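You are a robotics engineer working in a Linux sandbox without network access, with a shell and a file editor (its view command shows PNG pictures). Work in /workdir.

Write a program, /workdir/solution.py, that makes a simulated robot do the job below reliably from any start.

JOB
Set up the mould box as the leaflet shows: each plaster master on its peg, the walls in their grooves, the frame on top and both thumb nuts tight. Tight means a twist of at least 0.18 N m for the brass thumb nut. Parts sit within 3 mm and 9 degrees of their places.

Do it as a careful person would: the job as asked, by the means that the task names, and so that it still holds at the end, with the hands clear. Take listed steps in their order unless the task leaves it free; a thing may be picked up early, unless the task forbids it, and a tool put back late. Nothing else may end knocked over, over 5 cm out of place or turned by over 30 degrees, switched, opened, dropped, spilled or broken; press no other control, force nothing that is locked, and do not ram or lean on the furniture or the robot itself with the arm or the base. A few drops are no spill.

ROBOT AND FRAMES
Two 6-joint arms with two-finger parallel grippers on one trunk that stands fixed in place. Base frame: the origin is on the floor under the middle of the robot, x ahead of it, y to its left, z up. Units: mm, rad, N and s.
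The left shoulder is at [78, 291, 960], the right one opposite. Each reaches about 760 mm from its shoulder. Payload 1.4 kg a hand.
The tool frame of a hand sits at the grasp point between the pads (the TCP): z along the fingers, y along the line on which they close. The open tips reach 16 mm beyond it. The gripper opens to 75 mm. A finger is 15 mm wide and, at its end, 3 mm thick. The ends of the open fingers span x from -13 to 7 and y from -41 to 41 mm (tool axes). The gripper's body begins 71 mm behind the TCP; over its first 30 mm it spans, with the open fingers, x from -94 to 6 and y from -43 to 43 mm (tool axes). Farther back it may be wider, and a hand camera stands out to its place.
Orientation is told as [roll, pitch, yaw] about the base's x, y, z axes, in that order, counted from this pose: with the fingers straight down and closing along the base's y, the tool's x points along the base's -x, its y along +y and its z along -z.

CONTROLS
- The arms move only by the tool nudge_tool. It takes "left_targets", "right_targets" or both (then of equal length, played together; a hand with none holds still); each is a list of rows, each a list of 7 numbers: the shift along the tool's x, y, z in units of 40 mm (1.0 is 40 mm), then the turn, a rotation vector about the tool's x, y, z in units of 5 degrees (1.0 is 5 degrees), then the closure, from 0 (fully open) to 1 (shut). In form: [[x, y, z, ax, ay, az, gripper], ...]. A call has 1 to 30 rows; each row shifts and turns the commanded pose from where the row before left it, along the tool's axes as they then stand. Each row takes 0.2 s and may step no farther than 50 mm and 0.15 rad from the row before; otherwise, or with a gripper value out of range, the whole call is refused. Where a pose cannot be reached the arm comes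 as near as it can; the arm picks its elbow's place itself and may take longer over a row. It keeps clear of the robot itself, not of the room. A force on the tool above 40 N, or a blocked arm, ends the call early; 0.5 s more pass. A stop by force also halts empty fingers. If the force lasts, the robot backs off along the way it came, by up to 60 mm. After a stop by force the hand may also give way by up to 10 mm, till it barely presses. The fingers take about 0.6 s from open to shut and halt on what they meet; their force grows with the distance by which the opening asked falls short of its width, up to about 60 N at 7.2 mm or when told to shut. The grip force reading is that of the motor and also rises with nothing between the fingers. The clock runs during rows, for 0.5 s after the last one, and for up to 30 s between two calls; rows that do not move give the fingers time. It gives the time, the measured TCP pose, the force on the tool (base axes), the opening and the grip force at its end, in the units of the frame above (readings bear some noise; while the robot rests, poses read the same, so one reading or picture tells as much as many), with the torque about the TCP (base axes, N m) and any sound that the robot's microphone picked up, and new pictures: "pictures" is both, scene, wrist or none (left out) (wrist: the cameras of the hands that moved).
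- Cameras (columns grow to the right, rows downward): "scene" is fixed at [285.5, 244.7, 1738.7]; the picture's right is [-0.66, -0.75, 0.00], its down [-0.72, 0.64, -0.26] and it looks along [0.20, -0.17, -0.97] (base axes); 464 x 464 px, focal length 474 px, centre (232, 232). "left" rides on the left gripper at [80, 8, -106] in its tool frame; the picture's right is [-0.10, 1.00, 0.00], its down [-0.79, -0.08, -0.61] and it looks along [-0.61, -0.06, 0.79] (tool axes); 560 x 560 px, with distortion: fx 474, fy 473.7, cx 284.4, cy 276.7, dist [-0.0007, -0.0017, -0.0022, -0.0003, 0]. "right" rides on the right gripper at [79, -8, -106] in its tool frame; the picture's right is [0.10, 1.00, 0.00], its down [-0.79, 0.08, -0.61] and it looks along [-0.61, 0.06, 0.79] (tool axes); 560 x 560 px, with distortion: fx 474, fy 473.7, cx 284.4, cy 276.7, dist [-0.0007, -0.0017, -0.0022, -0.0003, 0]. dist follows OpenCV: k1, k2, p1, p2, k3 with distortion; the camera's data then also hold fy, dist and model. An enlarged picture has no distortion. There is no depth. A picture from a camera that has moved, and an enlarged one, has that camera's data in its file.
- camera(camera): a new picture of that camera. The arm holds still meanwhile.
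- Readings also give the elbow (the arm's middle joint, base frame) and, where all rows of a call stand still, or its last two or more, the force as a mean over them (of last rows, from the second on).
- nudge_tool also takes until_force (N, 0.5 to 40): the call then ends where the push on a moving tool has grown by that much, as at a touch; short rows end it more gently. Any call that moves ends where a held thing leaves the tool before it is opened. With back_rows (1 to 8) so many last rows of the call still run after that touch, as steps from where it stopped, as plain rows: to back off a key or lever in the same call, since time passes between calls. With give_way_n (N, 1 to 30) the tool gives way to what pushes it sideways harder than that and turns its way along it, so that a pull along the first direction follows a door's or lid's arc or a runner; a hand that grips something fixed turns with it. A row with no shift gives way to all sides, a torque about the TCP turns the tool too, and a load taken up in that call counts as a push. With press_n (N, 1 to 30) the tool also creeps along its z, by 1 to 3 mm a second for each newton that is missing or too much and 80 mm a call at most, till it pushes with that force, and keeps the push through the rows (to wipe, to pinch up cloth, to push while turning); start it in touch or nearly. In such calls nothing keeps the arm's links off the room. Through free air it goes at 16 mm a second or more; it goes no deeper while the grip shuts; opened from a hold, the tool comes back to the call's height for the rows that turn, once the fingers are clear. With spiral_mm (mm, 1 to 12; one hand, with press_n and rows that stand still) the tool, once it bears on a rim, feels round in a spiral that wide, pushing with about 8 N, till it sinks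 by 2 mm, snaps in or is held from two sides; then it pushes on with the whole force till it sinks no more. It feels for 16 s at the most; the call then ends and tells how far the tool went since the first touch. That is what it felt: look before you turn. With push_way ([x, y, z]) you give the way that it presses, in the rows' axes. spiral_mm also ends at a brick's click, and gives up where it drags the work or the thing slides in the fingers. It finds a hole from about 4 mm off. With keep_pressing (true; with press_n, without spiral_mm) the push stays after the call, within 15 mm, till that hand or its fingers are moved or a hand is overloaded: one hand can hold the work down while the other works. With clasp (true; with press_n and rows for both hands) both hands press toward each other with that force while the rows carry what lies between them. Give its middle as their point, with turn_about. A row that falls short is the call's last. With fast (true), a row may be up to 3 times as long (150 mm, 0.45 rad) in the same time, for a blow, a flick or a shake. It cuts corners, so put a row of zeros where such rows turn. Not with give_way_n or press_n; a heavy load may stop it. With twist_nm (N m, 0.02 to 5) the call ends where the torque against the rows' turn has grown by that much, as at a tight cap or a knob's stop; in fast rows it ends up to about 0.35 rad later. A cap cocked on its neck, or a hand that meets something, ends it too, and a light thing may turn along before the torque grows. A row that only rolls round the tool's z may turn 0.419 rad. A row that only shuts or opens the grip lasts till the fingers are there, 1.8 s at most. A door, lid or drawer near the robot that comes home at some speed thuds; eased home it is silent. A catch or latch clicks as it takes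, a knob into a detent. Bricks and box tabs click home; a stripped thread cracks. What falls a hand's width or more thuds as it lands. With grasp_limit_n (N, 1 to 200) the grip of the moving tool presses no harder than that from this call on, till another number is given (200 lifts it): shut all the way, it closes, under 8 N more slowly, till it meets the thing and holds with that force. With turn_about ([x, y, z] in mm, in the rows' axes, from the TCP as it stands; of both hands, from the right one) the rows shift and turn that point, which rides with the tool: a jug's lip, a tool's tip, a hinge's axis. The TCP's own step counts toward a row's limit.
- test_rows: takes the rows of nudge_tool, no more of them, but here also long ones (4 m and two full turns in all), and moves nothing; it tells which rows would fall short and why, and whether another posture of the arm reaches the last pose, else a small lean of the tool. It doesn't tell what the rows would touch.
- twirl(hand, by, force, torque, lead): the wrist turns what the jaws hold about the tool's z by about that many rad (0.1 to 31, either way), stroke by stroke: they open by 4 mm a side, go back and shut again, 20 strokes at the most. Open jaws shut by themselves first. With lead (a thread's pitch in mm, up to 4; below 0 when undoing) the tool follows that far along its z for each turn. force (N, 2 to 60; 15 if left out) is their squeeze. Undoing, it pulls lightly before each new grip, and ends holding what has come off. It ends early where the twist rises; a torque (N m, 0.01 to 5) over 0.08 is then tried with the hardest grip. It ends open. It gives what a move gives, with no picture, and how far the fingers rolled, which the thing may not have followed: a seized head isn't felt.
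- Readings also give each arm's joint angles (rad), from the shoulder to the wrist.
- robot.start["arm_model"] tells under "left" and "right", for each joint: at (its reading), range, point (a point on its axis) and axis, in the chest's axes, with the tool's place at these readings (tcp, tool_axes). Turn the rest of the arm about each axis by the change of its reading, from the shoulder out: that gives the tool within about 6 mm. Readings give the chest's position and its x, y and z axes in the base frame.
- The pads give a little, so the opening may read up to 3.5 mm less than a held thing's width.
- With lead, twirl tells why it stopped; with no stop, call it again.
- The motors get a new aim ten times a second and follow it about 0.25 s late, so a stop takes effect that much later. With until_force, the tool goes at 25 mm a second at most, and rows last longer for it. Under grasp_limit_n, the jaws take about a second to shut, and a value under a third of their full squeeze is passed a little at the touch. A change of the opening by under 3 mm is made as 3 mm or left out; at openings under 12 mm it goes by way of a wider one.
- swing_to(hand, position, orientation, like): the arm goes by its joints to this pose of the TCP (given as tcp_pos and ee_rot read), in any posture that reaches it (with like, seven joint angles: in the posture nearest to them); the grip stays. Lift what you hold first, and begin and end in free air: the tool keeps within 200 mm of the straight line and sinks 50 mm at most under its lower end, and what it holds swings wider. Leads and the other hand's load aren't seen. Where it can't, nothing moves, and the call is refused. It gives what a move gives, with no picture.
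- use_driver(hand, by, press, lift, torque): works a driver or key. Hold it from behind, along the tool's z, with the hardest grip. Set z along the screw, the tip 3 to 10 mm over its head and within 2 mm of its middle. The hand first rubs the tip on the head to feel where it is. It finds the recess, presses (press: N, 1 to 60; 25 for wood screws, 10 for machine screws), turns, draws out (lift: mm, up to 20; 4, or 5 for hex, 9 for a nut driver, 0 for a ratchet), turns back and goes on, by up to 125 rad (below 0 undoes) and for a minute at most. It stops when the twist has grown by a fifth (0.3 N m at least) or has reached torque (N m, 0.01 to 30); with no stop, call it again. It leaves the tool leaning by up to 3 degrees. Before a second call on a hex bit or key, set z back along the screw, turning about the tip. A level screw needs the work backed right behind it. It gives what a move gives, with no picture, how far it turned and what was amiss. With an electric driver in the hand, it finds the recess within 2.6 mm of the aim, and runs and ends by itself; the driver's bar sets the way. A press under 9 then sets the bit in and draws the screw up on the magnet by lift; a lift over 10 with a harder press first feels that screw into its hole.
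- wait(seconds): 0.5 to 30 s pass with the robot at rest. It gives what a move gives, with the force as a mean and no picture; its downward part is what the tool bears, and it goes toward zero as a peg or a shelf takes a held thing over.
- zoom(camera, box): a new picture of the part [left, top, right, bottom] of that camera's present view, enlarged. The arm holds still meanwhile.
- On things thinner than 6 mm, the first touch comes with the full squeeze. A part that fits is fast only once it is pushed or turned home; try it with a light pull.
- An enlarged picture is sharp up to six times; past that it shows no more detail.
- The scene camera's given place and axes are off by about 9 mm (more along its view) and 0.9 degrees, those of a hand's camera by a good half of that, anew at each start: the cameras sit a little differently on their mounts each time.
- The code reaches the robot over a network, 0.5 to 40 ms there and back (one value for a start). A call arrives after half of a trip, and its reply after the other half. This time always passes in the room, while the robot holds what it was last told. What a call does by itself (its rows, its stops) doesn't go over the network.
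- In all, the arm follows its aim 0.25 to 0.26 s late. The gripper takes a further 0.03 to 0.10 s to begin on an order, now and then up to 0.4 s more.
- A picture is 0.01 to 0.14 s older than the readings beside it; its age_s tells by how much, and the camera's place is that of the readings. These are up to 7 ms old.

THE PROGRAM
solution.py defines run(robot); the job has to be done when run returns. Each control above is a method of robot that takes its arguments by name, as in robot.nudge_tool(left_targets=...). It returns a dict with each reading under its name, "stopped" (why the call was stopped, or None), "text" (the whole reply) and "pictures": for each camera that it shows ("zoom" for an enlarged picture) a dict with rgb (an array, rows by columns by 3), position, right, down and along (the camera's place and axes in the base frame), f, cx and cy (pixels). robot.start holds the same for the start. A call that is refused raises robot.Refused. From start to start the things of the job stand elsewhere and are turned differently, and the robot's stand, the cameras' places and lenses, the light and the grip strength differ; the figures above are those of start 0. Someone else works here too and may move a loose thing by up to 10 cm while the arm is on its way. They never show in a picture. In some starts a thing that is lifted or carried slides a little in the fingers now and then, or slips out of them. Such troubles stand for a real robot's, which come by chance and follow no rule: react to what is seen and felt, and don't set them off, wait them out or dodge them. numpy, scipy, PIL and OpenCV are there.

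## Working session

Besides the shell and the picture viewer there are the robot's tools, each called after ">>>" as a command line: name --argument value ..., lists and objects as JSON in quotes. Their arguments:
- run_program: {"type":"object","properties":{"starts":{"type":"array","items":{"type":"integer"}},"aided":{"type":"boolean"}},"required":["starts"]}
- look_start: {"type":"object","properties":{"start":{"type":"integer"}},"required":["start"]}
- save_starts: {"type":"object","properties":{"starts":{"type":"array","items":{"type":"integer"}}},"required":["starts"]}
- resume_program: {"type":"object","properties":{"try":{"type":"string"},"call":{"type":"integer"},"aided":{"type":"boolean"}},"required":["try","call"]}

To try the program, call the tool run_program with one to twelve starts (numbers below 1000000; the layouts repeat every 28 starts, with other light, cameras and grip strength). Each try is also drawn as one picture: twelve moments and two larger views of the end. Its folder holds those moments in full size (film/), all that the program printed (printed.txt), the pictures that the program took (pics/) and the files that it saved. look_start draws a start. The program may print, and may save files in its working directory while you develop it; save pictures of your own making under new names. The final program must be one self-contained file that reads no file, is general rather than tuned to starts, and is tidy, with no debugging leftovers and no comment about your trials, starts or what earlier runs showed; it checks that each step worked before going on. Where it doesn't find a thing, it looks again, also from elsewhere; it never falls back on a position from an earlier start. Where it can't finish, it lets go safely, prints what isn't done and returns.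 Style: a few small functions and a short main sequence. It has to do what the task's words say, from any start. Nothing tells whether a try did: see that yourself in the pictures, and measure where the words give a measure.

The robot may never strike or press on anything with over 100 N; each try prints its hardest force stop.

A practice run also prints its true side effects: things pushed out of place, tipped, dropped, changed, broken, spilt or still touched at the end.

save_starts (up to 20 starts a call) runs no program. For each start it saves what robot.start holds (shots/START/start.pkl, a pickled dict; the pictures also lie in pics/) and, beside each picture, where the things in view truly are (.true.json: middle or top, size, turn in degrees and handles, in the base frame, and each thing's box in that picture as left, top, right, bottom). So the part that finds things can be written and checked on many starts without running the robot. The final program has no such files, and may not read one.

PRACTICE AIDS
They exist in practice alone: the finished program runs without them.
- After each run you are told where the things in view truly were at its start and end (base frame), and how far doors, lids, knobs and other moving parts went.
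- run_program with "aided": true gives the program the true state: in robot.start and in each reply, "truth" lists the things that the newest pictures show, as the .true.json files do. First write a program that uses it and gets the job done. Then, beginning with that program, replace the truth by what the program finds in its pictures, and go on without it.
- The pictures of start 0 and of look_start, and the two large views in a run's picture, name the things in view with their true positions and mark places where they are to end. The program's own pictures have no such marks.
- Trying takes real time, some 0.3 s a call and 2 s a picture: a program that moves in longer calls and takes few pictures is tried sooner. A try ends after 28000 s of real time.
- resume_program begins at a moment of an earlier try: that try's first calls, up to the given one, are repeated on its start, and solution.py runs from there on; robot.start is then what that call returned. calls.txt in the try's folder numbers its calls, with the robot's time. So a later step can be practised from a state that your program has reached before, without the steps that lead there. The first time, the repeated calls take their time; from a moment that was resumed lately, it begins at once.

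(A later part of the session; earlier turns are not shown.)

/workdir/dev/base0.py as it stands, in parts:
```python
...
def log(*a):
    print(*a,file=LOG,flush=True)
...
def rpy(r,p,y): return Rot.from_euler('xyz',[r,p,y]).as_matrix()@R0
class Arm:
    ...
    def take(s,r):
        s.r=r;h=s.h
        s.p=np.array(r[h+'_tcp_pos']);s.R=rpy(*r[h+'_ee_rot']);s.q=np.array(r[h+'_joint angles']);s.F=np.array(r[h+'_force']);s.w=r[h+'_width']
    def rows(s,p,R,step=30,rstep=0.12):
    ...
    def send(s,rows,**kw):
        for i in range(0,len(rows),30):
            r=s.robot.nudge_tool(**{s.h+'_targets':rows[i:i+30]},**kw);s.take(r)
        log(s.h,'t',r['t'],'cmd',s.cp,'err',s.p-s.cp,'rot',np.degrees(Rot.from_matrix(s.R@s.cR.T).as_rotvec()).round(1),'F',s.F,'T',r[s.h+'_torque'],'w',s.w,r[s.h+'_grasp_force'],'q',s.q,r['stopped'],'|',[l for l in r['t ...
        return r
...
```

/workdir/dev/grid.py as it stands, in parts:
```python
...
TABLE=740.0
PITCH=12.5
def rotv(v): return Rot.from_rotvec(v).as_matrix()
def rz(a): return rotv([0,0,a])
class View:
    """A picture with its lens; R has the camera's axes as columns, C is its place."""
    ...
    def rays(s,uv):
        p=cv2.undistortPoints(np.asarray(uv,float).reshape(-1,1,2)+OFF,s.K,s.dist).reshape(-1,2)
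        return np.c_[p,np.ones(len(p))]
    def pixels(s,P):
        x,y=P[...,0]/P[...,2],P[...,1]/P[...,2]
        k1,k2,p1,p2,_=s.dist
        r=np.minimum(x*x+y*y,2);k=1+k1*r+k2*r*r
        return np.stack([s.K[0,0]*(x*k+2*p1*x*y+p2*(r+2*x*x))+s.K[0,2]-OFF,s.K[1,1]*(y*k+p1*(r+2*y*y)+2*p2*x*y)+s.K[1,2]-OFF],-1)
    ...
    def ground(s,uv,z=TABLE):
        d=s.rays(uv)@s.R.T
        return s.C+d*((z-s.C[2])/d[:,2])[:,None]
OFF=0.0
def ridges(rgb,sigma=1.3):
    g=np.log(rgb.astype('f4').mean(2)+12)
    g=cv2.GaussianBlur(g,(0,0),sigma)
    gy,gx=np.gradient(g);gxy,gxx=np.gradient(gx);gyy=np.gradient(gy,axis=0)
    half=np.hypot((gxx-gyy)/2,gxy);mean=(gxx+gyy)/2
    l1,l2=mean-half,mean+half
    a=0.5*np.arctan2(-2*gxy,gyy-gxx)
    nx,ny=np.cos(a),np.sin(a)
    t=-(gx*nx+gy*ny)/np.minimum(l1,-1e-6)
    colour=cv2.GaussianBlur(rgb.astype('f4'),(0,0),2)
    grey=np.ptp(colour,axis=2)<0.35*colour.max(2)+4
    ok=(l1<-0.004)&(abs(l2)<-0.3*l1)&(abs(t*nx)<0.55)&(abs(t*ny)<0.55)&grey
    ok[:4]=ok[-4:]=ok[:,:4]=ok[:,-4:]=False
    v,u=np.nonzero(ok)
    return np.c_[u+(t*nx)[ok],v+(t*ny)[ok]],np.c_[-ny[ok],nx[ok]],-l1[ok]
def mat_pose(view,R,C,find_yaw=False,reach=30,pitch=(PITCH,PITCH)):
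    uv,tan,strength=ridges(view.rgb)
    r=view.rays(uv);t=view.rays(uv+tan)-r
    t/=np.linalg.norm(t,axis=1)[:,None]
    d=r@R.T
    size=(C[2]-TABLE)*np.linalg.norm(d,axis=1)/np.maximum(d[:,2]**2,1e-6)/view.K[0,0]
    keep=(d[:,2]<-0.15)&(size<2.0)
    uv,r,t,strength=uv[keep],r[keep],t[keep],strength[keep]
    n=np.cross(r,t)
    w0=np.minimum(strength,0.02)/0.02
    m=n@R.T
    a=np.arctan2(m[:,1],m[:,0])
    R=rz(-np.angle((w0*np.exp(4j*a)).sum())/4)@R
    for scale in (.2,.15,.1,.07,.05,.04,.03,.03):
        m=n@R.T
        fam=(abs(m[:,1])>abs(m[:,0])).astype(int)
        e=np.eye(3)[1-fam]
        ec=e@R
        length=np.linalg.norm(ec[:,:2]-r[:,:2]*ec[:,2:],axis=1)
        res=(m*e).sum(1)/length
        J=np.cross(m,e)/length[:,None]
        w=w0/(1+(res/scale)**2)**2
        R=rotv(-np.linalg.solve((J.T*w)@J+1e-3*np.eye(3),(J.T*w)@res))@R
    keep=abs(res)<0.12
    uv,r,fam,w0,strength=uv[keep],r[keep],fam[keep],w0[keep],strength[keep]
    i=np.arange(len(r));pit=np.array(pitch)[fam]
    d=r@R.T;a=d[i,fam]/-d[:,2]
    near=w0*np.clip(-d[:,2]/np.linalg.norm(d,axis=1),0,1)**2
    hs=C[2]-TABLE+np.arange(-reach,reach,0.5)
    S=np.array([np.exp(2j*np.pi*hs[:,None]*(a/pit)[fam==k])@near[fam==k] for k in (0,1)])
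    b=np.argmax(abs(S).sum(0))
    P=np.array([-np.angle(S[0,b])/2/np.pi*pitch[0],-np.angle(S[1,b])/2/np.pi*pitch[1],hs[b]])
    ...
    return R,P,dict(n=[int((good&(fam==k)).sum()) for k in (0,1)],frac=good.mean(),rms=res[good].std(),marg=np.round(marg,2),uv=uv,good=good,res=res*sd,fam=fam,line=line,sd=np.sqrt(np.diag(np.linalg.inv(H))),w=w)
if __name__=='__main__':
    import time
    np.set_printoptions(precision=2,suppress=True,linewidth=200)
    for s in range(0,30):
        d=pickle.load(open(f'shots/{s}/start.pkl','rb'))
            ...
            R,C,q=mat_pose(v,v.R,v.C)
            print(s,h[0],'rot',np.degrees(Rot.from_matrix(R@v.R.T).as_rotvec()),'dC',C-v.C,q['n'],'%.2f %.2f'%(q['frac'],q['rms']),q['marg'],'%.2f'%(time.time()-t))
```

View /workdir/v/a.png

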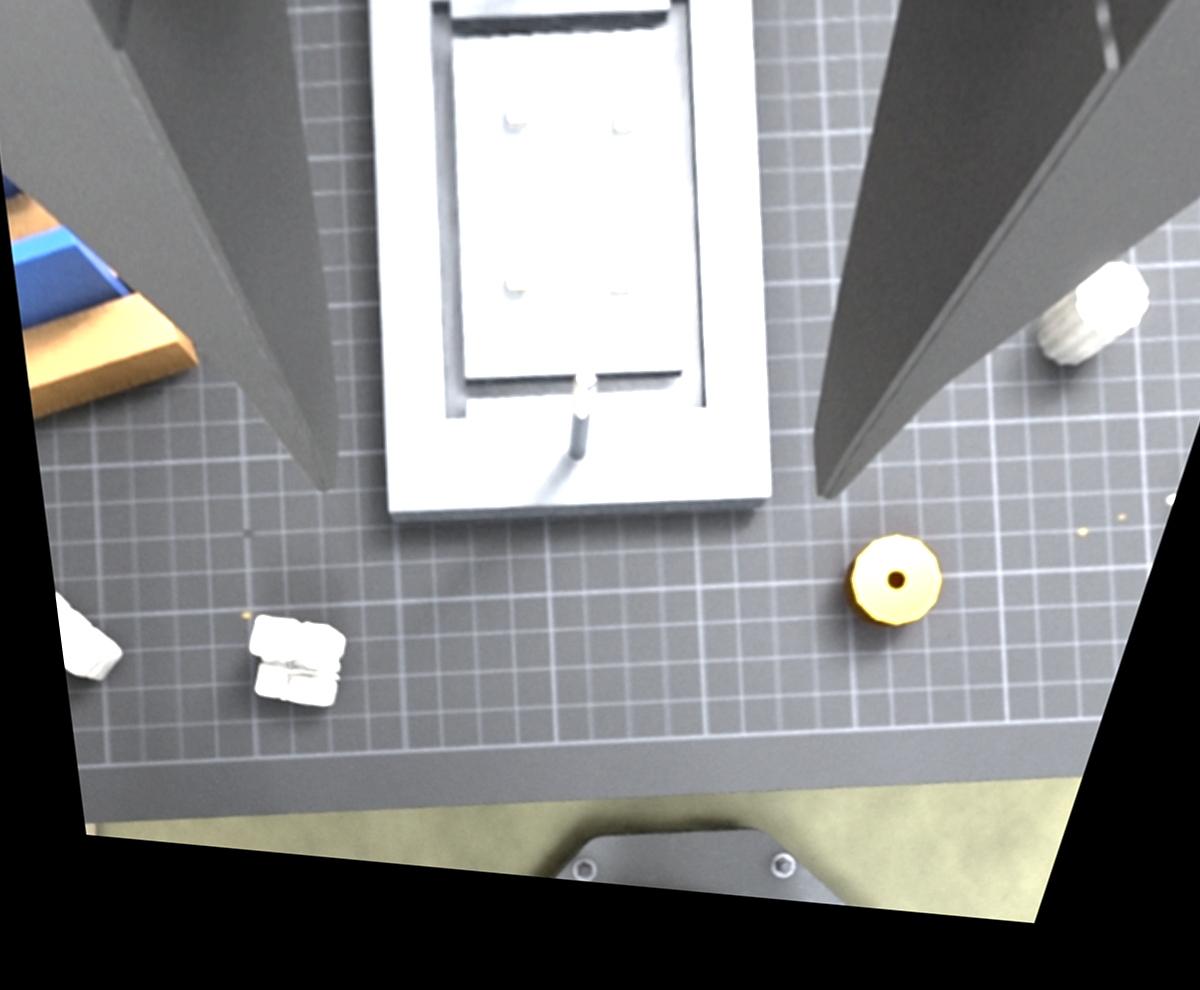

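```bash
cd /workdir; cat > dev/pl.py <<'E'
import numpy as np,cv2
def jet(c,lo=None,hi=None):
    c=np.asarray(c,float);lo=c.min() if lo is None else lo;hi=c.max() if hi is None else hi
    return cv2.applyColorMap((np.clip((c-lo)/(hi-lo+1e-9),0,1)*255).astype('u1')[:,None],cv2.COLORMAP_JET)[:,0]
def scat(x,y,c=None,yl=None,xl=None,W=560,H=400,title='',r=1,line=False):
    x=np.asarray(x,float);y=np.asarray(y,float)
    im=np.full((H,W,3),255,'u1');xl=xl or (x.min(),x.max()+1e-9);yl=yl or (y.min(),y.max()+1e-9)
    U=lambda x:40+(x-xl[0])/(xl[1]-xl[0])*(W-50);V=lambda y:H-20-(y-yl[0])/(yl[1]-yl[0])*(H-40)
    for t in np.linspace(*xl,6): cv2.line(im,(int(U(t)),20),(int(U(t)),H-20),(220,220,220));cv2.putText(im,'%.4g'%t,(int(U(t))-15,H-5),0,.4,(0,0,0))
    for t in np.linspace(*yl,5): cv2.line(im,(40,int(V(t))),(W-10,int(V(t))),(220,220,220));cv2.putText(im,'%.3g'%t,(0,int(V(t))+4),0,.4,(0,0,0))
    col=jet(c) if c is not None else np.zeros((len(x),3))
    if line: cv2.polylines(im,[np.c_[U(x),V(y)].astype(int)],False,(170,170,170))
    for a,b,k in zip(U(x),V(y),col): cv2.circle(im,(int(a),int(b)),r-1 if r==1 else r,tuple(int(v) for v in k),-1)
    cv2.putText(im,title,(45,14),0,.5,(0,0,0))
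    return im
def tile(ims,cols,path='v/a.png'):
    H=max(i.shape[0] for i in ims);W=max(i.shape[1] for i in ims)
    ims=[cv2.copyMakeBorder(np.ascontiguousarray(i),0,H-i.shape[0],0,W-i.shape[1],0) for i in ims]
    while len(ims)%cols: ims.append(np.zeros_like(ims[0]))
    cv2.imwrite(path,np.vstack([np.hstack(ims[i:i+cols]) for i in range(0,len(ims),cols)]))
E
cat > dev/t1.py <<'E'
from grid import *
from pl import *
ims=[]
for row,(s,h) in enumerate([(9,'left'),(1,'left'),(4,'right')]):
    d=pickle.load(open(f'shots/{s}/start.pkl','rb'))
    v=View(d['pictures'][h]);R,C,q=mat_pose(v,v.R,v.C)
    v.R,v.C=R,C
    im=v.rgb[:,:,::-1].copy()
    uv=q['uv'].round().astype(int);im[uv[:,1],uv[:,0]]=jet(q['res'],-2,2);ims.append(im[:420])
    G=v.ground(q['uv'])
    for k in (0,1):
        m=q['fam']==k;ims.append(scat(G[m,k],q['res'][m],G[m,1-k],(-4,4)))
tile(ims,3)
E
python3 dev/t1.py
```

```text
(no output)
```

View /workdir/v/a.png

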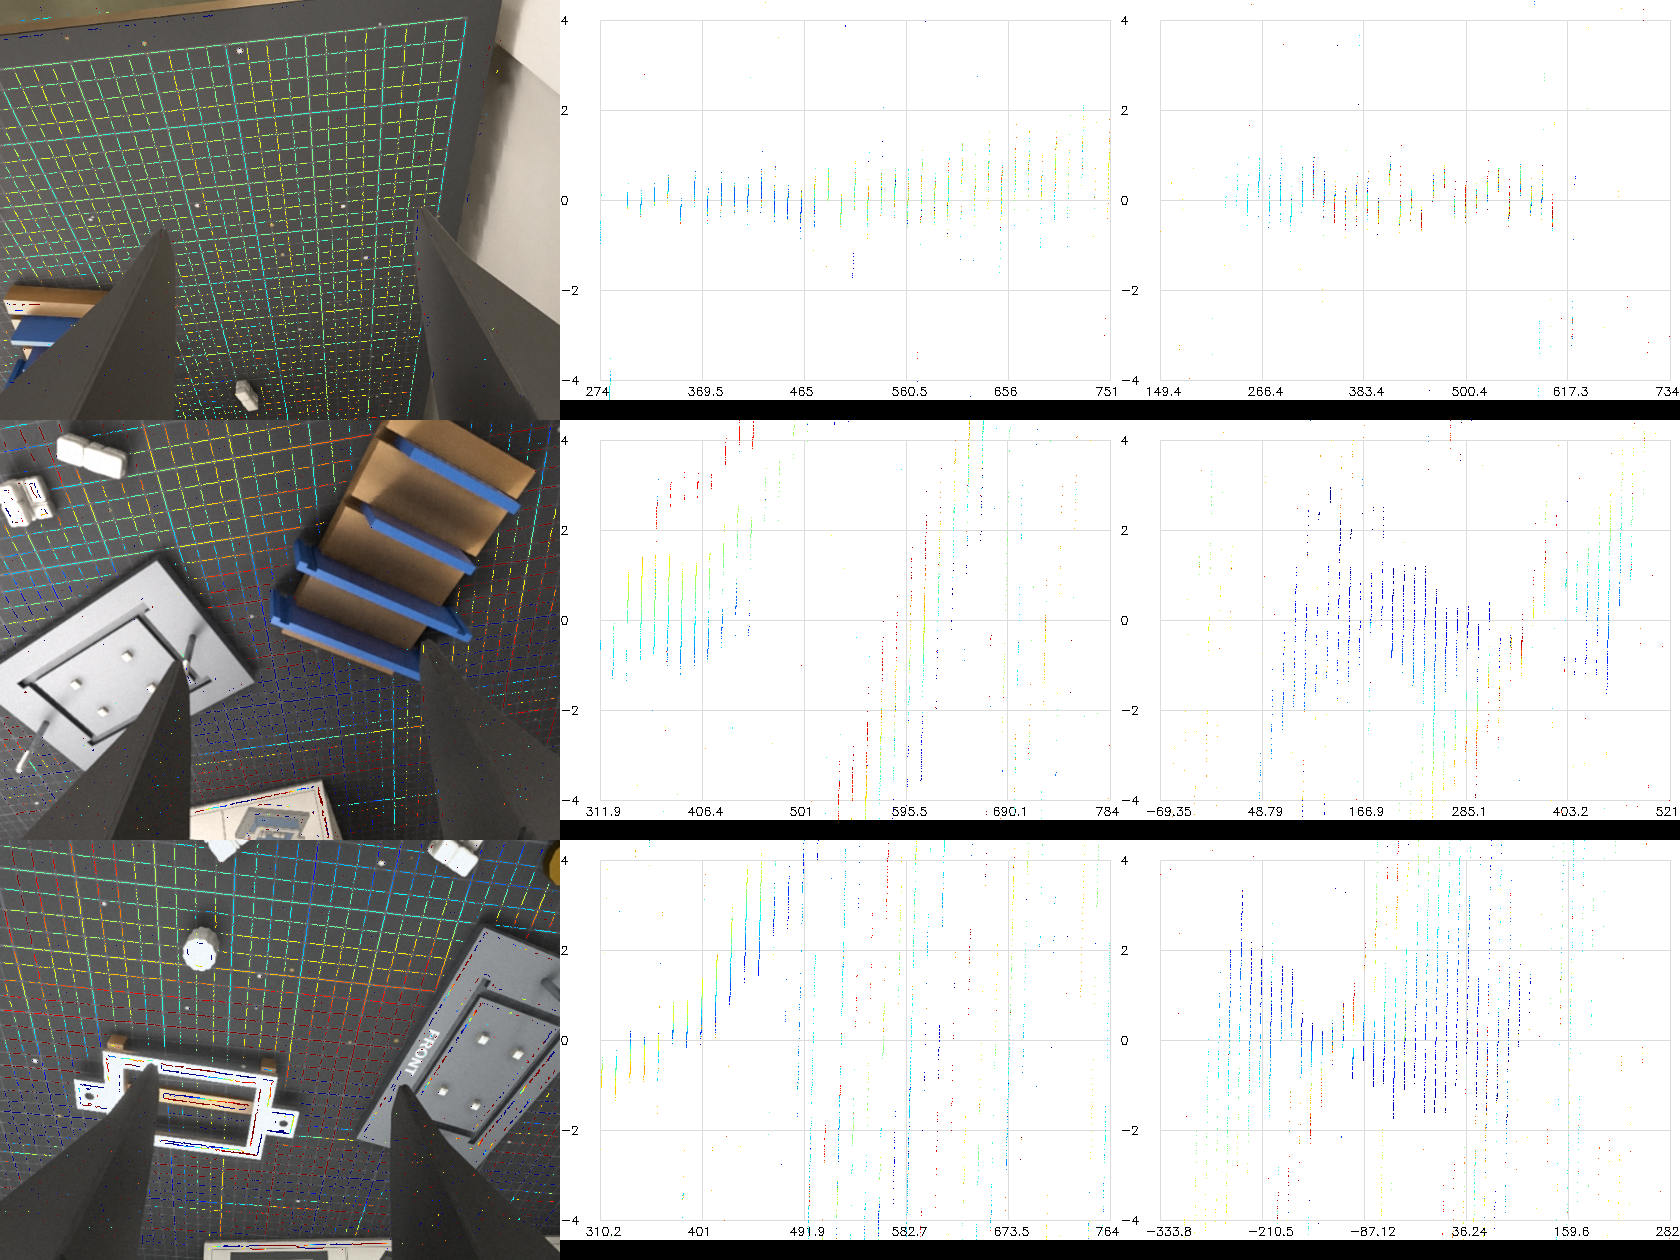

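```bash
cd /workdir; python3 - <<'E'
import re
s=open('dev/grid.py').read()
a=s.index("    v,u=np.nonzero(ok)");b=s.index("def mat_pose")
s=s[:a]+'''    out=[]
    turn=0.25*np.angle(np.exp(4j*a[ok]).sum())
    for part in (np.cos(2*(a-turn))>0,np.cos(2*(a-turn))<=0):
        _,label=cv2.connectedComponents((ok&part).astype('u1'))
        v,u=np.nonzero(label);k=label[v,u]
        x,y=u+(t*nx)[v,u],v+(t*ny)[v,u]
        count=np.maximum(np.bincount(k),1)
        mean=lambda z:(np.bincount(k,z)/count)[k]
        dx,dy=x-mean(x),y-mean(y)
        xx,yy,xy=mean(dx*dx),mean(dy*dy),mean(dx*dy)
        b=0.5*np.arctan2(2*xy,xx-yy)
        straight=(xx+yy)/2-np.hypot((xx-yy)/2,xy)<0.15
        out.append(np.c_[x,y,np.cos(b),np.sin(b),-l1[v,u],np.sqrt(12*(xx+yy))][(count[k]>=4)&straight])
    out=np.vstack(out)
    return out[:,:2],out[:,2:4],out[:,4],out[:,5]
'''+s[b:]
s=s.replace("uv,tan,strength=ridges(view.rgb)","uv,tan,strength,long=ridges(view.rgb)")
s=s.replace("uv,r,t,strength=uv[keep],r[keep],t[keep],strength[keep]\n    n=","uv,r,t,strength,long=uv[keep],r[keep],t[keep],strength[keep],long[keep]\n    n=")
s=s.replace("for scale in (.2,.15,.1,.07,.05,.04,.03,.03):","for scale in (.2,.15,.1,.07,.05,.04,.03,.02,.02,.015,.015):")
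s=s.replace("w=w0/(1+(res/scale)**2)**2\n        R=","w=w0*np.minimum(long,20)**2/400/(1+(res/scale)**2)**2\n        R=")
s=s.replace("    keep=abs(res)<0.12","    R1=R;keep=abs(res)<0.12")
s=s.replace("dict(n=","dict(e1=np.degrees(Rot.from_matrix(R@R1.T).as_rotvec()),n=")
s=s.replace("'%.2f'%(time.time()-t))","q['e1'])")
s=s.replace("range(0,30)","range(0,12)")
open('dev/grid.py','w').write(s)
E
python3 dev/grid.py
```

```text
0 l rot [ 0.93  0.13 -2.55] dC [-16.18  16.19   0.69] [3017, 2394] 0.84 0.27 [1.81 1.82] [-0.9   0.01 -0.17]
0 r rot [ 1.36 -0.84  0.54] dC [-17.61  22.96  -2.5 ] [3460, 2321] 0.86 0.26 [1.74 1.68] [-0.08 -0.49 -0.08]
1 l rot [ 4.83  1.   -1.54] dC [-20.58 -15.15  10.24] [1013, 1110] 0.35 0.45 [1.51 1.29] [ 0.34  0.28 -0.08]
1 r rot [-3.5   0.1   3.01] dC [-14.93  10.22  -7.61] [4292, 3609] 0.96 0.30 [1.65 1.65] [ 0.38 -0.69  0.08]
2 l rot [-1.36  0.   -2.88] dC [-13.84  11.41  -5.66] [2303, 1847] 0.77 0.26 [1.77 1.66] [-0.34 -0.31 -0.03]
2 r rot [-0.45 -3.51 -1.56] dC [-20.1  -21.62  -7.66] [5027, 3781] 0.92 0.29 [1.68 1.65] [-2.45 -0.22 -0.23]
3 l rot [ 0.01 -1.58  0.93] dC [24.07 13.59 -8.96] [4607, 3658] 0.98 0.29 [1.61 1.54] [-0.63 -0.13 -0.02]
3 r rot [ 0.7  -0.64  0.52] dC [ -5.21   3.15 -24.44] [1557, 1530] 0.38 0.40 [1.52 1.52] [-1.53  0.3   0.14]
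4 l rot [-2.85 -2.97 -1.05] dC [-24.73  10.12  -8.62] [3073, 2415] 0.89 0.30 [1.53 1.66] [-0.12 -0.16 -0.05]
4 r rot [ 0.35 -0.22 -0.09] dC [-23.45  18.65  -4.87] [4205, 3578] 0.92 0.30 [1.58 1.7 ] [ 1.9  -0.63  0.05]
5 l rot [ 1.93  3.32 -0.29] dC [-7.83 22.01 -3.57] [4245, 3771] 0.97 0.28 [1.7  1.74] [-1.57 -0.62  0.06]
5 r rot [-6.1   2.05 -0.37] dC [-17.9    0.26  12.86] [1066, 1352] 0.26 0.45 [1.4  1.44] [ 0.59 -0.09 -0.32]
6 l rot [-1.02 -0.31  3.19] dC [-14.65  -2.03 -13.17] [3096, 2384] 0.86 0.28 [1.69 1.66] [-0.27  0.07 -0.07]
6 r rot [ 1.43 -1.96  0.59] dC [-21.98  19.89 -14.9 ] [4386, 3305] 0.79 0.28 [1.79 1.75] [0.7  0.08 0.08]
7 l rot [1.49 0.32 3.37] dC [-14.56  -2.48 -12.3 ] [3024, 2078] 0.89 0.25 [1.69 1.64] [-0.35  0.18 -0.16]
7 r rot [-4.08  1.2   3.84] dC [-15.32   7.92   7.14] [4396, 3822] 0.89 0.27 [1.76 1.72] [ 0.19 -0.17  0.05]
8 l rot [ 0.4  -2.27  2.64] dC [-21.74   9.31 -18.15] [2805, 2205] 0.79 0.27 [1.75 1.67] [-0.29 -0.15 -0.02]
8 r rot [ 0.3  -3.24  0.53] dC [ 23.56  24.07 -10.91] [4661, 3779] 0.88 0.29 [1.76 1.66] [ 0.76 -0.57  0.05]
9 l rot [ 0.93 -4.69 -0.56] dC [ 24.    14.34 -10.64] [4253, 3819] 0.98 0.27 [1.71 1.6 ] [-1.19 -0.55  0.11]
9 r rot [-0.22 -0.52  0.93] dC [-12.64  16.65  -0.9 ] [4133, 3577] 0.92 0.31 [1.56 1.68] [ 3.19 -0.7   0.23]
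10 l rot [-0.12  0.26  0.09] dC [-13.35   8.51  -3.29] [3220, 2647] 0.93 0.27 [1.67 1.63] [ 1.34 -0.86  0.41]
10 r rot [ 0.85 -2.98 -0.66] dC [ 23.22  19.78 -15.45] [4703, 3832] 0.93 0.32 [1.63 1.68] [ 0.7  -0.66  0.04]
11 l rot [-1.06  0.16  5.98] dC [-14.92  -3.21 -13.62] [2019, 1322] 0.79 0.27 [1.74 1.62] [-0.22  0.5  -0.27]
11 r rot [-3.3  -1.1  -2.59] dC [-13.78  21.08  -2.84] [3981, 2914] 0.87 0.27 [1.74 1.73] [ 1.54 -0.25  0.21]
```

```bash
cd /workdir; python3 - <<'E'
s=open('dev/grid.py').read()
a=s.index("def ridges");b=s.index("if __name__")
s=s[:a]+'''def line_bits(rgb,sigma=1.3):
    """Short straight pieces of the mat's lines: middle, direction, strength and length, in pixels."""
    g=cv2.GaussianBlur(np.log(rgb.astype('f4').mean(2)+12),(0,0),sigma)
    gy,gx=np.gradient(g);gxy,gxx=np.gradient(gx);gyy=np.gradient(gy,axis=0)
    half=np.hypot((gxx-gyy)/2,gxy);mean=(gxx+gyy)/2
    l1,l2=mean-half,mean+half
    a=0.5*np.arctan2(-2*gxy,gyy-gxx)
    nx,ny=np.cos(a),np.sin(a)
    t=-(gx*nx+gy*ny)/np.minimum(l1,-1e-6)
    colour=cv2.GaussianBlur(rgb.astype('f4'),(0,0),2)
    grey=np.ptp(colour,axis=2)<0.35*colour.max(2)+4
    ok=(l1<-0.004)&(abs(l2)<-0.25*l1)&(abs(t*nx)<0.55)&(abs(t*ny)<0.55)&grey
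    ok[:4]=ok[-4:]=ok[:,:4]=ok[:,-4:]=False
    _,label=cv2.connectedComponents(ok.astype('u1'))
    v,u=np.nonzero(label)
    _,k=np.unique(label[v,u]*1000+u//24*30+v//24,return_inverse=True)
    x,y=u+(t*nx)[v,u],v+(t*ny)[v,u]
    count=np.bincount(k)
    mean=lambda z:np.bincount(k,z)/count
    dx,dy=x-mean(x)[k],y-mean(y)[k]
    xx,yy,xy=mean(dx*dx),mean(dy*dy),mean(dx*dy)
    b=0.5*np.arctan2(2*xy,xx-yy)
    keep=(count>=4)&((xx+yy)/2-np.hypot((xx-yy)/2,xy)<0.15)
    return np.c_[mean(x),mean(y)][keep],np.c_[np.cos(b),np.sin(b)][keep],mean(-l1[v,u])[keep],count[keep]
from scipy.spatial import cKDTree
def mat_pose(view,R,C,pitch=(PITCH,PITCH),origin=(0,0)):
    uv,tan,strength,count=line_bits(view.rgb)
    r=view.rays(uv)
    m=np.cross(r,view.rays(uv+tan)-r)@R.T
    d=r@R.T
    size=(C[2]-TABLE)*np.linalg.norm(d,axis=1)/np.maximum(d[:,2]**2,1e-6)/view.K[0,0]
    w0=np.minimum(strength,0.02)/0.02*np.minimum(count,12)/12*(d[:,2]<-0.15)*(size<2.0)
    a=np.arctan2(m[:,1],m[:,0])
    turn=np.angle((w0*np.exp(4j*a)).sum())/4
    R=rz(-turn)@R
    keep=(w0>0)&(np.cos(4*(a-turn))>0.6)
    fam=(np.cos(2*(a-turn))<0).astype(int)[keep]
    uv,r,w0,strength,size=uv[keep],r[keep],w0[keep],strength[keep],size[keep]
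    i=np.arange(len(r));pit=np.array(pitch)[fam]
    P=np.array([0,0,C[2]-TABLE])
    def model():
        d=r@R.T;a=d[i,fam]/-d[:,2]
        g=np.eye(3)[fam];g[:,2]=a
        G=g*(P[2]/-d[:,2])[:,None]
        sd=np.hypot(np.linalg.norm((G@R)[:,:2],axis=1)/view.K[0,0]/2,0.3)
        return P[fam]+P[2]*a,np.c_[np.cross(d,G),g],sd
    wrap=lambda x,p:x-np.round(x/p)*p
    d=r@R.T;spot=np.c_[d[:,:2]*P[2]/-d[:,2:],fam*1e4]
    for radius in (20,40,80,160):
        p,q=cKDTree(spot).query_pairs(radius,output_type='ndarray').T
        pick=np.random.default_rng(0).permutation(len(p))[:5000];p,q=p[pick],q[pick]
        for scale in (5,3,2,1.5):
            x,J,sd=model()
            s=np.hypot(sd[p],sd[q])
            res=wrap(x[p]-x[q],pit[p])/s;Jp=(J[p]-J[q])/s[:,None]
            w=w0[p]*w0[q]/(1+(res/scale)**2)**2
            step=-np.linalg.solve((Jp.T*w)@Jp+np.diag([1e3]*3+[1e-2]*3),(Jp.T*w)@res)
            R=rotv(step[:3])@R;P+=step[3:]
    x,J,sd=model()
    for k in (0,1): P[k]-=np.angle((w0/sd**2*np.exp(2j*np.pi*x/pit))[fam==k].sum())/2/np.pi*pitch[k]
    for scale in (4,3,2.5,2,2,2):
        x,J,sd=model()
        res=wrap(x,pit)/sd;J=J/sd[:,None]
        w=w0/(1+(res/scale)**2)**2
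        H=(J.T*w)@J+1e-6*np.eye(6)
        step=-np.linalg.solve(H,(J.T*w)@res)
        R=rotv(step[:3])@R;P+=step[3:]
    line=np.round(x/pit)
    good=abs(res)<2
    marg=[]
    for k in (0,1):
        sel=good&(fam==k)
        sc=[np.minimum(strength[sel&(line%4==j)],0.08).mean() if (sel&(line%4==j)).sum()>2 else 0 for j in range(4)]
        j=np.argmax(sc);marg.append(sc[j]/(sorted(sc)[-2]+1e-9))
        P[k]+=origin[k]-j*pitch[k]
        line[fam==k]-=j
        sh=np.round((C[k]-P[k])/(4*pitch[k]))
        P[k]+=4*pitch[k]*sh
        line[fam==k]+=4*sh
    P[2]+=TABLE
    return R,P,dict(n=[int((good&(fam==k)).sum()) for k in (0,1)],frac=w0[good].sum()/w0.sum(),rms=res[good].std(),marg=np.round(marg,2),uv=uv,good=good,res=res*sd,fam=fam,line=line,sd=np.sqrt(np.diag(np.linalg.inv(H))),w=w)
'''+s[b:]
s=s.replace("q['e1'])","'%.2f'%(time.time()-t))").replace("range(0,12)","range(0,30)").replace("mat_pose(v,v.R,v.C)","mat_pose(v,v.R,v.C,pitch=(12.5,12.5),origin=(17,-13))")
s=s.replace("            print(s,h[0]","            A.append([*(C-v.C),*np.degrees(Rot.from_matrix(R@v.R.T).as_rotvec()),q['frac'],q['rms'],min(q['marg'])]);Q.append(q)\n            if q['frac']<.8: print(s,h[0]").replace("    import time","    import time;A=[];Q=[]")
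s+='''    A=np.array(A);print(A.mean(0),A.std(0),A.min(0),A.max(0),sep='\\n')
    for k in (0,1):
        L=np.concatenate([q['line'][q['good']&(q['fam']==k)] for q in Q]);E=np.concatenate([q['res'][q['good']&(q['fam']==k)] for q in Q])
        print({int(l):round(float(np.median(E[L==l])),2) for l in np.unique(L) if (L==l).sum()>30})
'''
open('dev/grid.py','w').write(s)
E
python3 dev/grid.py
```

```text
[ 0.15 -0.33 -7.27 -0.41 -0.45  0.56  0.92  0.52  1.64]
[5.11 7.38 5.84 1.69 1.86 2.19 0.04 0.03 0.07]
[ -9.83 -16.62 -20.35  -4.08  -4.89  -3.8    0.81   0.46   1.35]
[12.88 16.91  7.16  2.62  3.31  5.99  0.98  0.59  1.8 ]
{16: -0.03, 17: -0.14, 18: 0.05, 19: 0.29, 20: -0.11, 21: 0.13, 22: -0.02, 23: 0.16, 24: -0.02, 25: -0.03, 26: 0.1, 27: 0.15, 28: -0.17, 29: 0.06, 30: 0.0, 31: 0.1, 32: -0.06, 33: -0.03, 34: 0.1, 35: 0.04, 36: -0.12, 37: -0.04, 38: 0.06, 39: 0.17, 40: -0.13, 41: 0.24, 42: 0.08, 43: 0.07, 44: -0.09, 45: 0.14, 46: 0.31, 47: -0.01, 48: -0.03, 49: 0.32, 50: 0.09, 51: 0.17, 52: -0.1, 53: 0.24, 56: -0.04}
{-28: -0.11, -27: 0.37, -26: 0.09, -25: 0.07, -24: -0.15, -23: 0.45, -22: 0.02, -21: 0.04, -20: -0.22, -19: 0.43, -18: 0.24, -17: 0.03, -16: -0.22, -15: 0.33, -14: 0.25, -13: 0.09, -12: -0.28, -11: 0.23, -10: 0.25, -9: 0.09, -8: -0.29, -7: 0.13, -6: 0.22, -5: 0.08, -4: -0.26, -3: 0.11, -2: 0.31, -1: 0.11, 0: -0.23, 1: 0.05, 2: 0.24, 3: 0.19, 4: -0.1, 5: -0.03, 6: 0.16, 7: 0.22, 8: -0.13, 9: -0.07, 10: 0.13, 11: 0.22, 12: -0.06, 13: -0.09, 14: 0.1, 15: 0.25, 16: -0.11, 17: -0.01, 18: 0.04, 19: 0.26, 20: -0.09, 21: -0.02, 22: -0.02, 23: 0.11, 24: -0.14, 25: 0.12, 26: 0.04, 27: 0.09, 28: -0.15, 29: 0.24, 30: 0.05, 31: 0.11, 32: -0.17, 33: 0.27, 34: 0.13, 35: 0.07, 36: -0.17, 37: 0.36, 38: 0.22, 39: 0.0, 40: -0.08, 41: 0.28, 42: 0.24, 43: 0.33, 44: -0.18, 45: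 0.39, 46: 0.15, 47: 0.21, 48: -0.11, 49: 0.14, 50: 0.2, 51: 0.42, 52: -0.18, 56: -0.28}
```

```bash
cd /workdir; cat > dev/kin.py <<'E'
import numpy as np
from scipy.spatial.transform import Rotation as Rot
def rotv(v): return Rot.from_rotvec(v).as_matrix()
def pose(R,p):
    T=np.eye(4);T[:3,:3]=R;T[:3,3]=p;return T
class Chain:
    def __init__(s,start,hand):
        m=start['arm_model'][hand];live=[i for i,r in enumerate(m['range']) if r[1]>r[0]]
        s.live=live
        base=np.array([0,0,960.])
        s.at=np.array(m['at'])[live];s.lo,s.hi=np.array(m['range'])[live].T
        s.point=np.array(m['point'])[live]+base
        s.axis=np.array(m['axis'])[live];s.axis/=np.linalg.norm(s.axis,axis=1)[:,None]
        s.tool=pose(Rot.from_matrix(np.array(m['tool_axes']).T).as_matrix(),np.array(m['tcp'])+base)
    def fk(s,q):
        T=np.eye(4);pts=[];axs=[]
        for R,p,a in zip(rotv(s.axis*(q-s.at)[:,None]),s.point,s.axis):
            pts.append(T[:3,:3]@p+T[:3,3]);axs.append(T[:3,:3]@a)
            T=T@pose(R,p-R@p)
        T=T@s.tool;pts=np.array(pts);axs=np.array(axs)
        return T,np.c_[np.cross(axs,T[:3,3]-pts),axs].T,pts
    def ik(s,T,q):
        q=q.copy();W=np.array([1,1,1,200,200,200.])
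        for _ in range(40):
            F,J,_=s.fk(q);e=np.r_[T[:3,3]-F[:3,3],Rot.from_matrix(T[:3,:3]@F[:3,:3].T).as_rotvec()]*W
            if abs(e).max()<1e-3: break
            J=J*W[:,None];d=np.linalg.solve(J.T@J+np.eye(6),J.T@e)
            q=np.clip(q+d*min(1,.3/abs(d).max()),s.lo,s.hi)
        return q,abs(e).max()
E
cat > dev/t2.py <<'E'
from grid import *
from kin import *
np.set_printoptions(precision=2,suppress=True,linewidth=200)
st=pickle.load(open('shots/0/start.pkl','rb'));ch=Chain(st,'left')
for n in ['005_start0/'+k for k in ('a1','a1z','a2','a2z','a3','a4','g33','g100')]+[f'006_start0/s{k}' for k in range(0,43,2)]:
    d=pickle.load(open(f'runs/{n}.pkl','rb'));v=View(d['pic']);R,C,q=mat_pose(v,v.R,v.C,origin=(17,-13))
    T,J,_=ch.fk(d['q'][ch.live])
    D=R@v.R.T;p=C+D@(d['p']-v.C)
    print(n[-4:],'read',d['p'],'true-read',p-d['p'],'rot',np.degrees(Rot.from_matrix(D).as_rotvec()),'fk',(T[:3,3]-d['p']).round(1),q['n'],'%.2f'%q['frac'])
E
python3 dev/t2.py
```

```text
0/a1 read [359.9 132.8 923.6] true-read [ 3.2  -0.83  0.49] rot [ 0.22 -0.35 -2.71] fk [ 0.3 -0.1  0.1] [451, 313] 0.82
/a1z read [359.9 132.8 923.6] true-read [ 2.55 -0.88  1.27] rot [ 0.23 -0.22 -2.72] fk [ 0.3 -0.1  0.1] [293, 225] 0.81
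0/a2 read [397.9 132.5 881.2] true-read [-4.01  0.68  2.5 ] rot [ 0.89  1.04 -2.76] fk [ 0.3 -0.   0.4] [393, 341] 0.89
/a2z read [397.9 132.5 881.2] true-read [-3.4   1.09  2.06] rot [ 0.8   0.95 -2.85] fk [ 0.3 -0.   0.4] [352, 192] 0.75
0/a3 read [429.7 135.8 894.3] true-read [-0.58  1.39  2.81] rot [ 2.08  0.57 -2.45] fk [ 0.1 -0.3  0.4] [358, 348] 0.87
0/a4 read [436.4 136.7 897.4] true-read [-4.82 -1.    0.58] rot [ 1.18  0.13 -2.61] fk [-0.1  0.2 -0. ] [322, 281] 0.81
/g33 read [357.3 133.7 923.9] true-read [-2.53  2.2   0.27] rot [ 1.43  0.49 -2.44] fk [ 0.4  0.2 -0. ] [367, 309] 0.90
g100 read [357.2 133.7 923.8] true-read [-2.54  2.15  0.46] rot [ 1.43  0.45 -2.44] fk [ 0.2  0.2 -0.2] [399, 312] 0.92
0/s0 read [398.1 121.9 855.5] true-read [-2.34  0.01  3.29] rot [ 0.83  0.44 -2.72] fk [-0.3 -0.1 -0.3] [569, 416] 0.91
0/s2 read [398.3 122.2 855.4] true-read [-2.28 -0.06  3.27] rot [ 0.82  0.42 -2.76] fk [0.4 0.1 0.2] [583, 440] 0.92
0/s4 read [399.7 121.8 854.4] true-read [-2.28  0.05  3.22] rot [ 0.81  0.39 -2.76] fk [ 0.4 -0.1  0. ] [560, 417] 0.91
0/s6 read [401.8 120.9 854.8] true-read [-2.29 -0.14  3.07] rot [ 0.8   0.36 -2.74] fk [ 0.6 -0.3  0.4] [576, 428] 0.91
0/s8 read [402.  120.7 854.9] true-read [-2.41  0.07  3.04] rot [ 0.82  0.41 -2.74] fk [ 0.4 -0.1  0.3] [577, 407] 0.92
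/s10 read [401.9 120.7 854.8] true-read [-2.45  0.19  2.99] rot [ 0.85  0.44 -2.72] fk [-0.1  0.2 -0. ] [558, 430] 0.91
/s12 read [398.7 121.7 852.6] true-read [-1.86  1.18  2.93] rot [ 0.86  0.49 -2.64] fk [ 0.  -0.3 -0.1] [583, 422] 0.92
/s14 read [399.  122.1 852.4] true-read [-2.24  0.31  2.82] rot [ 0.86  0.45 -2.71] fk [0.1 0.  0.1] [605, 421] 0.92
/s16 read [399.2 122.5 852.3] true-read [-2.43  0.03  2.86] rot [ 0.85  0.45 -2.74] fk [0.2 0.3 0.2] [583, 412] 0.91
/s18 read [400.2 123.7 852.4] true-read [-2.61 -0.06  2.99] rot [ 0.84  0.49 -2.73] fk [-0.4 -0.6  0. ] [578, 424] 0.92
/s20 read [400.3 124.6 852.1] true-read [-2.24  0.11  2.99] rot [ 0.83  0.46 -2.72] fk [-0.1  0.1  0.1] [580, 432] 0.92
/s22 read [400.1 124.5 852. ] true-read [-2.16  0.3   2.96] rot [ 0.84  0.45 -2.7 ] fk [0.1 0.2 0.2] [564, 415] 0.91
/s24 read [399.2 123.3 852. ] true-read [-1.66  1.22  3.04] rot [ 0.84  0.45 -2.56] fk [0.3 0.1 0.2] [569, 428] 0.92
/s26 read [399.3 122.8 851.9] true-read [-1.04  1.68  2.91] rot [ 0.82  0.44 -2.49] fk [0.1 0.2 0.3] [570, 412] 0.92
/s28 read [399.6 123.3 851.9] true-read [-1.37  1.03  2.87] rot [ 0.83  0.45 -2.55] fk [-0.1  0.1  0.3] [568, 434] 0.92
/s30 read [399.6 123.5 852. ] true-read [-1.71  1.36  2.7 ] rot [ 0.85  0.43 -2.57] fk [-0.1 -0.1  0.2] [562, 422] 0.92
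/s32 read [399.3 123.8 852.2] true-read [-1.68  0.99  2.7 ] rot [ 0.82  0.37 -2.6 ] fk [ 0.  -0.3  0.1] [573, 422] 0.92
/s34 read [398.5 124.4 852.3] true-read [-1.4   0.76  2.68] rot [ 0.79  0.39 -2.61] fk [-0.1 -0.5  0.1] [560, 416] 0.91
/s36 read [398.7 124.2 852.2] true-read [-1.52  0.87  2.87] rot [ 0.82  0.44 -2.6 ] fk [-0.3 -0.3  0.2] [581, 441] 0.92
/s38 read [398.9 124.1 852.1] true-read [-1.65  0.98  3.01] rot [ 0.84  0.46 -2.61] fk [-0.  -0.4  0.3] [576, 408] 0.92
/s40 read [400.  123.2 851.9] true-read [-1.6   1.42  3.  ] rot [ 0.85  0.47 -2.57] fk [-0.  -0.   0.3] [572, 424] 0.92
/s42 read [400.2 123.6 851.9] true-read [-1.72  0.96  2.92] rot [ 0.85  0.44 -2.61] fk [-0.2 -0.4  0.3] [565, 414] 0.92
```

```bash
cd /workdir; cat > dev/e3.py <<'E'
def run(robot):
    L=Arm(robot,'left');ch=Chain(robot.start,'left');D=[]
    P=np.array([450,150,830.]);R=rpy(0,0,0.3)
    r=robot.swing_to(hand='left',position=list(P),orientation=[0,0,0.3]);L.take(r);L.cp=P.copy();L.cR=R.copy()
    log(r['text'])
    q0,_=ch.ik(pose(R,P),L.q[ch.live])
    def cmd(q,tag,extra=0):
        T,_,_=ch.fk(q);r=L.send(L.rows(T[:3,3],T[:3,:3])+[[0,0,0,0,0,0,0]]*extra)
        qm,_=ch.ik(pose(L.R,L.p),L.q[ch.live]);_,J,_=ch.fk(qm)
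        D.append(dict(tag=tag,qc=q.copy(),qm=qm,qr=L.q[ch.live],tau=J.T@np.r_[L.F/1000,r['left_torque']],t=r['t']))
    for k in range(6): cmd(q0,'rest')
    for j in range(6):
        s=(0.003,0.003,0.003,0.004,0.004,0.008)[j]
        for k in list(range(0,13))+list(range(12,-13,-1))+list(range(-12,1)):
            q=q0.copy();q[j]+=k*s;cmd(q,j)
    q=q0.copy()
    for j in (0,1,2,3,4):
        for k in (1,0,-1,0):
            q=q0.copy();q[j]+=k*.05
            for n in range(3): cmd(q,10+j)
    pickle.dump(D,open('D.pkl','wb'))
E
cat dev/base0.py dev/kin.py dev/e3.py > solution.py
```

```text
(no output)
```

>>> run_program --starts '[0]'

```text
start 0: the program ran to its end; ended at 279 s after 373 calls; force stops 0; side effects: none; picture: runs/007_start0/film.png
truly, at the start (base frame, mm): grooved mould plate middle [491.0, 125.0, 776.0], turned 0.0 degrees; wall block master middle [362.0, 300.0, 749.0], turned -133.0 degrees; double step master middle [347.0, 221.0, 751.0], turned -102.0 degrees; fluted column master middle [447.0, -43.0, 752.0], turned -168.0 degrees; floor square master middle [385.0, -92.0, 746.0], turned -52.0 degrees; long mould wall middle [581.0, 339.0, 767.0], turned -75.0 degrees; short mould wall middle [500.0, 318.0, 767.0], turned -75.0 degrees; long mould wall middle [540.0, 328.0, 767.0], turned -75.0 degrees; short mould wall middle [459.0, 307.0, 767.0], turned -75.0 degrees; clamping frame middle [510.0, -210.0, 757.0], turned -66.0 degrees; brass thumb nut middle [364.0, 26.0, 747.0], turned -3.0 degrees; brass thumb nut middle [513.0, -44.0, 747.0], turned 148.0 degrees; slotted parts holder middle [520.0, 323.0, 749.0], turned -75.0 degrees; ribbed parts rest middle [510.0, -210.0, 747.0], turned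 -66.0 degrees
truly, at the end (base frame, mm): grooved mould plate middle [491.0, 125.0, 776.0], turned 0.0 degrees; wall block master middle [362.0, 300.0, 749.0], turned -133.0 degrees; double step master middle [347.0, 221.0, 751.0], turned -102.0 degrees; fluted column master middle [447.0, -43.0, 752.0], turned -168.0 degrees; floor square master middle [385.0, -92.0, 746.0], turned -52.0 degrees; long mould wall middle [581.0, 339.0, 767.0], turned -75.0 degrees; short mould wall middle [500.0, 318.0, 767.0], turned -75.0 degrees; long mould wall middle [540.0, 328.0, 767.0], turned -75.0 degrees; short mould wall middle [459.0, 307.0, 767.0], turned -75.0 degrees; clamping frame middle [510.0, -210.0, 757.0], turned -66.0 degrees; brass thumb nut middle [364.0, 26.0, 747.0], turned -3.0 degrees; brass thumb nut middle [513.0, -44.0, 747.0], turned 148.0 degrees; slotted parts holder middle [520.0, 323.0, 749.0], turned -75.0 degrees; ribbed parts rest middle [510.0, -210.0, 747.0], turned -66.0 degrees; leaflet middle [790.0, -42.0, 873.0], turned -94.0 degrees
```

```bash
cd /workdir; head -24 runs/007_start0/log.txt | cut -c1-200 | grep -v right_; cat > dev/t3.py <<'E'
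import pickle,numpy as np
from pl import *
np.set_printoptions(precision=1,suppress=True,linewidth=200)
D=pickle.load(open('runs/007_start0/D.pkl','rb'));q0=D[0]['qc']
print(q0*1000)
for d in D[:6]: print((d['qm']-q0)*1000,d['tau'])
ims=[]
for j in range(6):
    S=[d for d in D if d['tag']==j]
    c=np.array([d['qc'][j]-q0[j] for d in S])*1e3;m=np.array([d['qm'][j]-q0[j] for d in S])*1e3;tau=np.array([d['tau'][j] for d in S])
    ims.append(scat(c,m,np.arange(len(c)),r=3,line=True,title=f'j{j}',H=330))
    print(j,np.polyfit(c-m,tau*1000,1))
for j in range(5):
    print(j,np.array([(d['qm']-d['qc'])[j]*1e3 for d in D if d['tag']==10+j]))
Q=np.array([(d['qm']-d['qc'])*1e3 for d in D])
for j in range(6): ims.append(scat(np.arange(len(Q)),Q[:,j],r=2,line=True,title=f'j{j} meas-cmd',H=260))
tile(ims,3)
E
python3 dev/t3.py
```

```text
t: 1.2
left_tcp_pos: [441.2, 152.5, 828.3]
left_ee_rot: [0.012, 0.03, 0.283]
left_force: [-7.6, 1.9, -0.8]
left_torque: [-0.04, 0.03, -0.08]
left_width: 74.9
left_grasp_force: 0.0
left_joint angles: [0.307, 0.81, 0.0, 1.304, 1.059, 1.566, 0.59]
left_elbow: [260.9, 235.9, 1141.9]
chest position: [0.1, -0.1, 960.1]
chest axes: [[1.0, 0.0, 0.0], [0.0, 1.0, 0.0], [0.0, 0.0, 1.0]]
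left t 1.9 cmd [450. 150. 830.] err [-5.1  1.4 -0.1] rot [-0.   1.1 -0.7] F [-5.4  2.4 -0.9] T [-0.03, 0.0, -0.04] w 74.9 0.1 q [0.305 0.81  0.    1.293 1.056 1.566 0.595] None | ["left joints allow a
left t 2.6 cmd [450. 150. 830.] err [-5.   1.4 -0. ] rot [-0.   1.1 -0.7] F [-6.7  2.3 -0.3] T [-0.01, 0.08, -0.08] w 74.9 0.1 q [0.305 0.81  0.    1.293 1.056 1.566 0.595] None | ["left joints allow 
left t 3.4 cmd [450. 150. 830.] err [-5.   1.3 -0. ] rot [-0.   1.1 -0.7] F [-5.7  2.3  0.5] T [-0.04, 0.05, -0.1] w 74.9 0.0 q [0.305 0.81  0.    1.293 1.056 1.566 0.595] None | ["left joints allow a
left t 4.1 cmd [450. 150. 830.] err [-4.9  1.3 -0. ] rot [-0.   1.1 -0.7] F [-5.8  3.  -1.1] T [-0.02, 0.07, -0.09] w 74.9 0.1 q [0.305 0.81  0.    1.293 1.056 1.566 0.595] None | ["left joints allow 
left t 4.9 cmd [450. 150. 830.] err [-4.8  1.3  0.1] rot [-0.   1.1 -0.7] F [-5.3  1.5 -0.7] T [-0.03, 0.05, -0.06] w 74.9 0.0 q [0.305 0.81  0.    1.293 1.056 1.566 0.595] None | ["left joints allow 
[ 307.   810.6 1288.3 1042.7 1570.8  607.1]
[ -0.8  -1.9   7.3  12.3  -5.9 -12.9] [-0.1  1.1  2.   1.4  0.1 -0.2]
[ -0.8  -1.6   6.4  13.   -5.9 -12.9] [ 0.2  1.1  2.3  1.8  0.  -0.3]
[ -0.6  -1.5   6.2  13.1  -5.9 -12.7] [ 0.1  0.6  1.8  1.5  0.  -0.3]
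[ -0.7  -1.1   5.4  13.4  -5.9 -12.8] [-0.2  1.3  2.3  1.6  0.2 -0.3]
[ -0.7  -0.8   4.5  14.   -5.9 -12.8] [ 0.3  1.   1.9  1.3 -0.1 -0.2]
[ -0.7  -0.8   4.5  14.   -5.9 -12.8] [ 0.   1.2  1.9  1.3  0.1 -0.2]
0 [-39.4  40.8]
1 [-0.7 62.5]
2 [-165.6  137.7]
3 [-33.3  24.2]
4 [-7.1 14.8]
5 [-6.6 -2.7]
0 [-2.6 -1.9 -1.9  5.2  4.5  4.5 -1.8 -2.6 -2.6 -4.5 -4.5 -4. ]
1 [-10.5  -9.   -8.6  38.7  37.8  36.3  30.5  30.6  31.4 -17.9 -18.1 -18. ]
2 [-10.8  -9.9 -11.8  -5.1  -5.1  -5.1   8.1   8.1   7.1 -10.8  -8.9  -8.5]
3 [-17.2 -12.7 -13.   11.9   8.2  10.5  16.6   8.8  11.2 -17.3 -13.4 -14. ]
4 [-19.2 -11.7 -11.7  16.   10.2  10.2  18.9  13.   11.9 -18.1 -14.5 -14.5]
```

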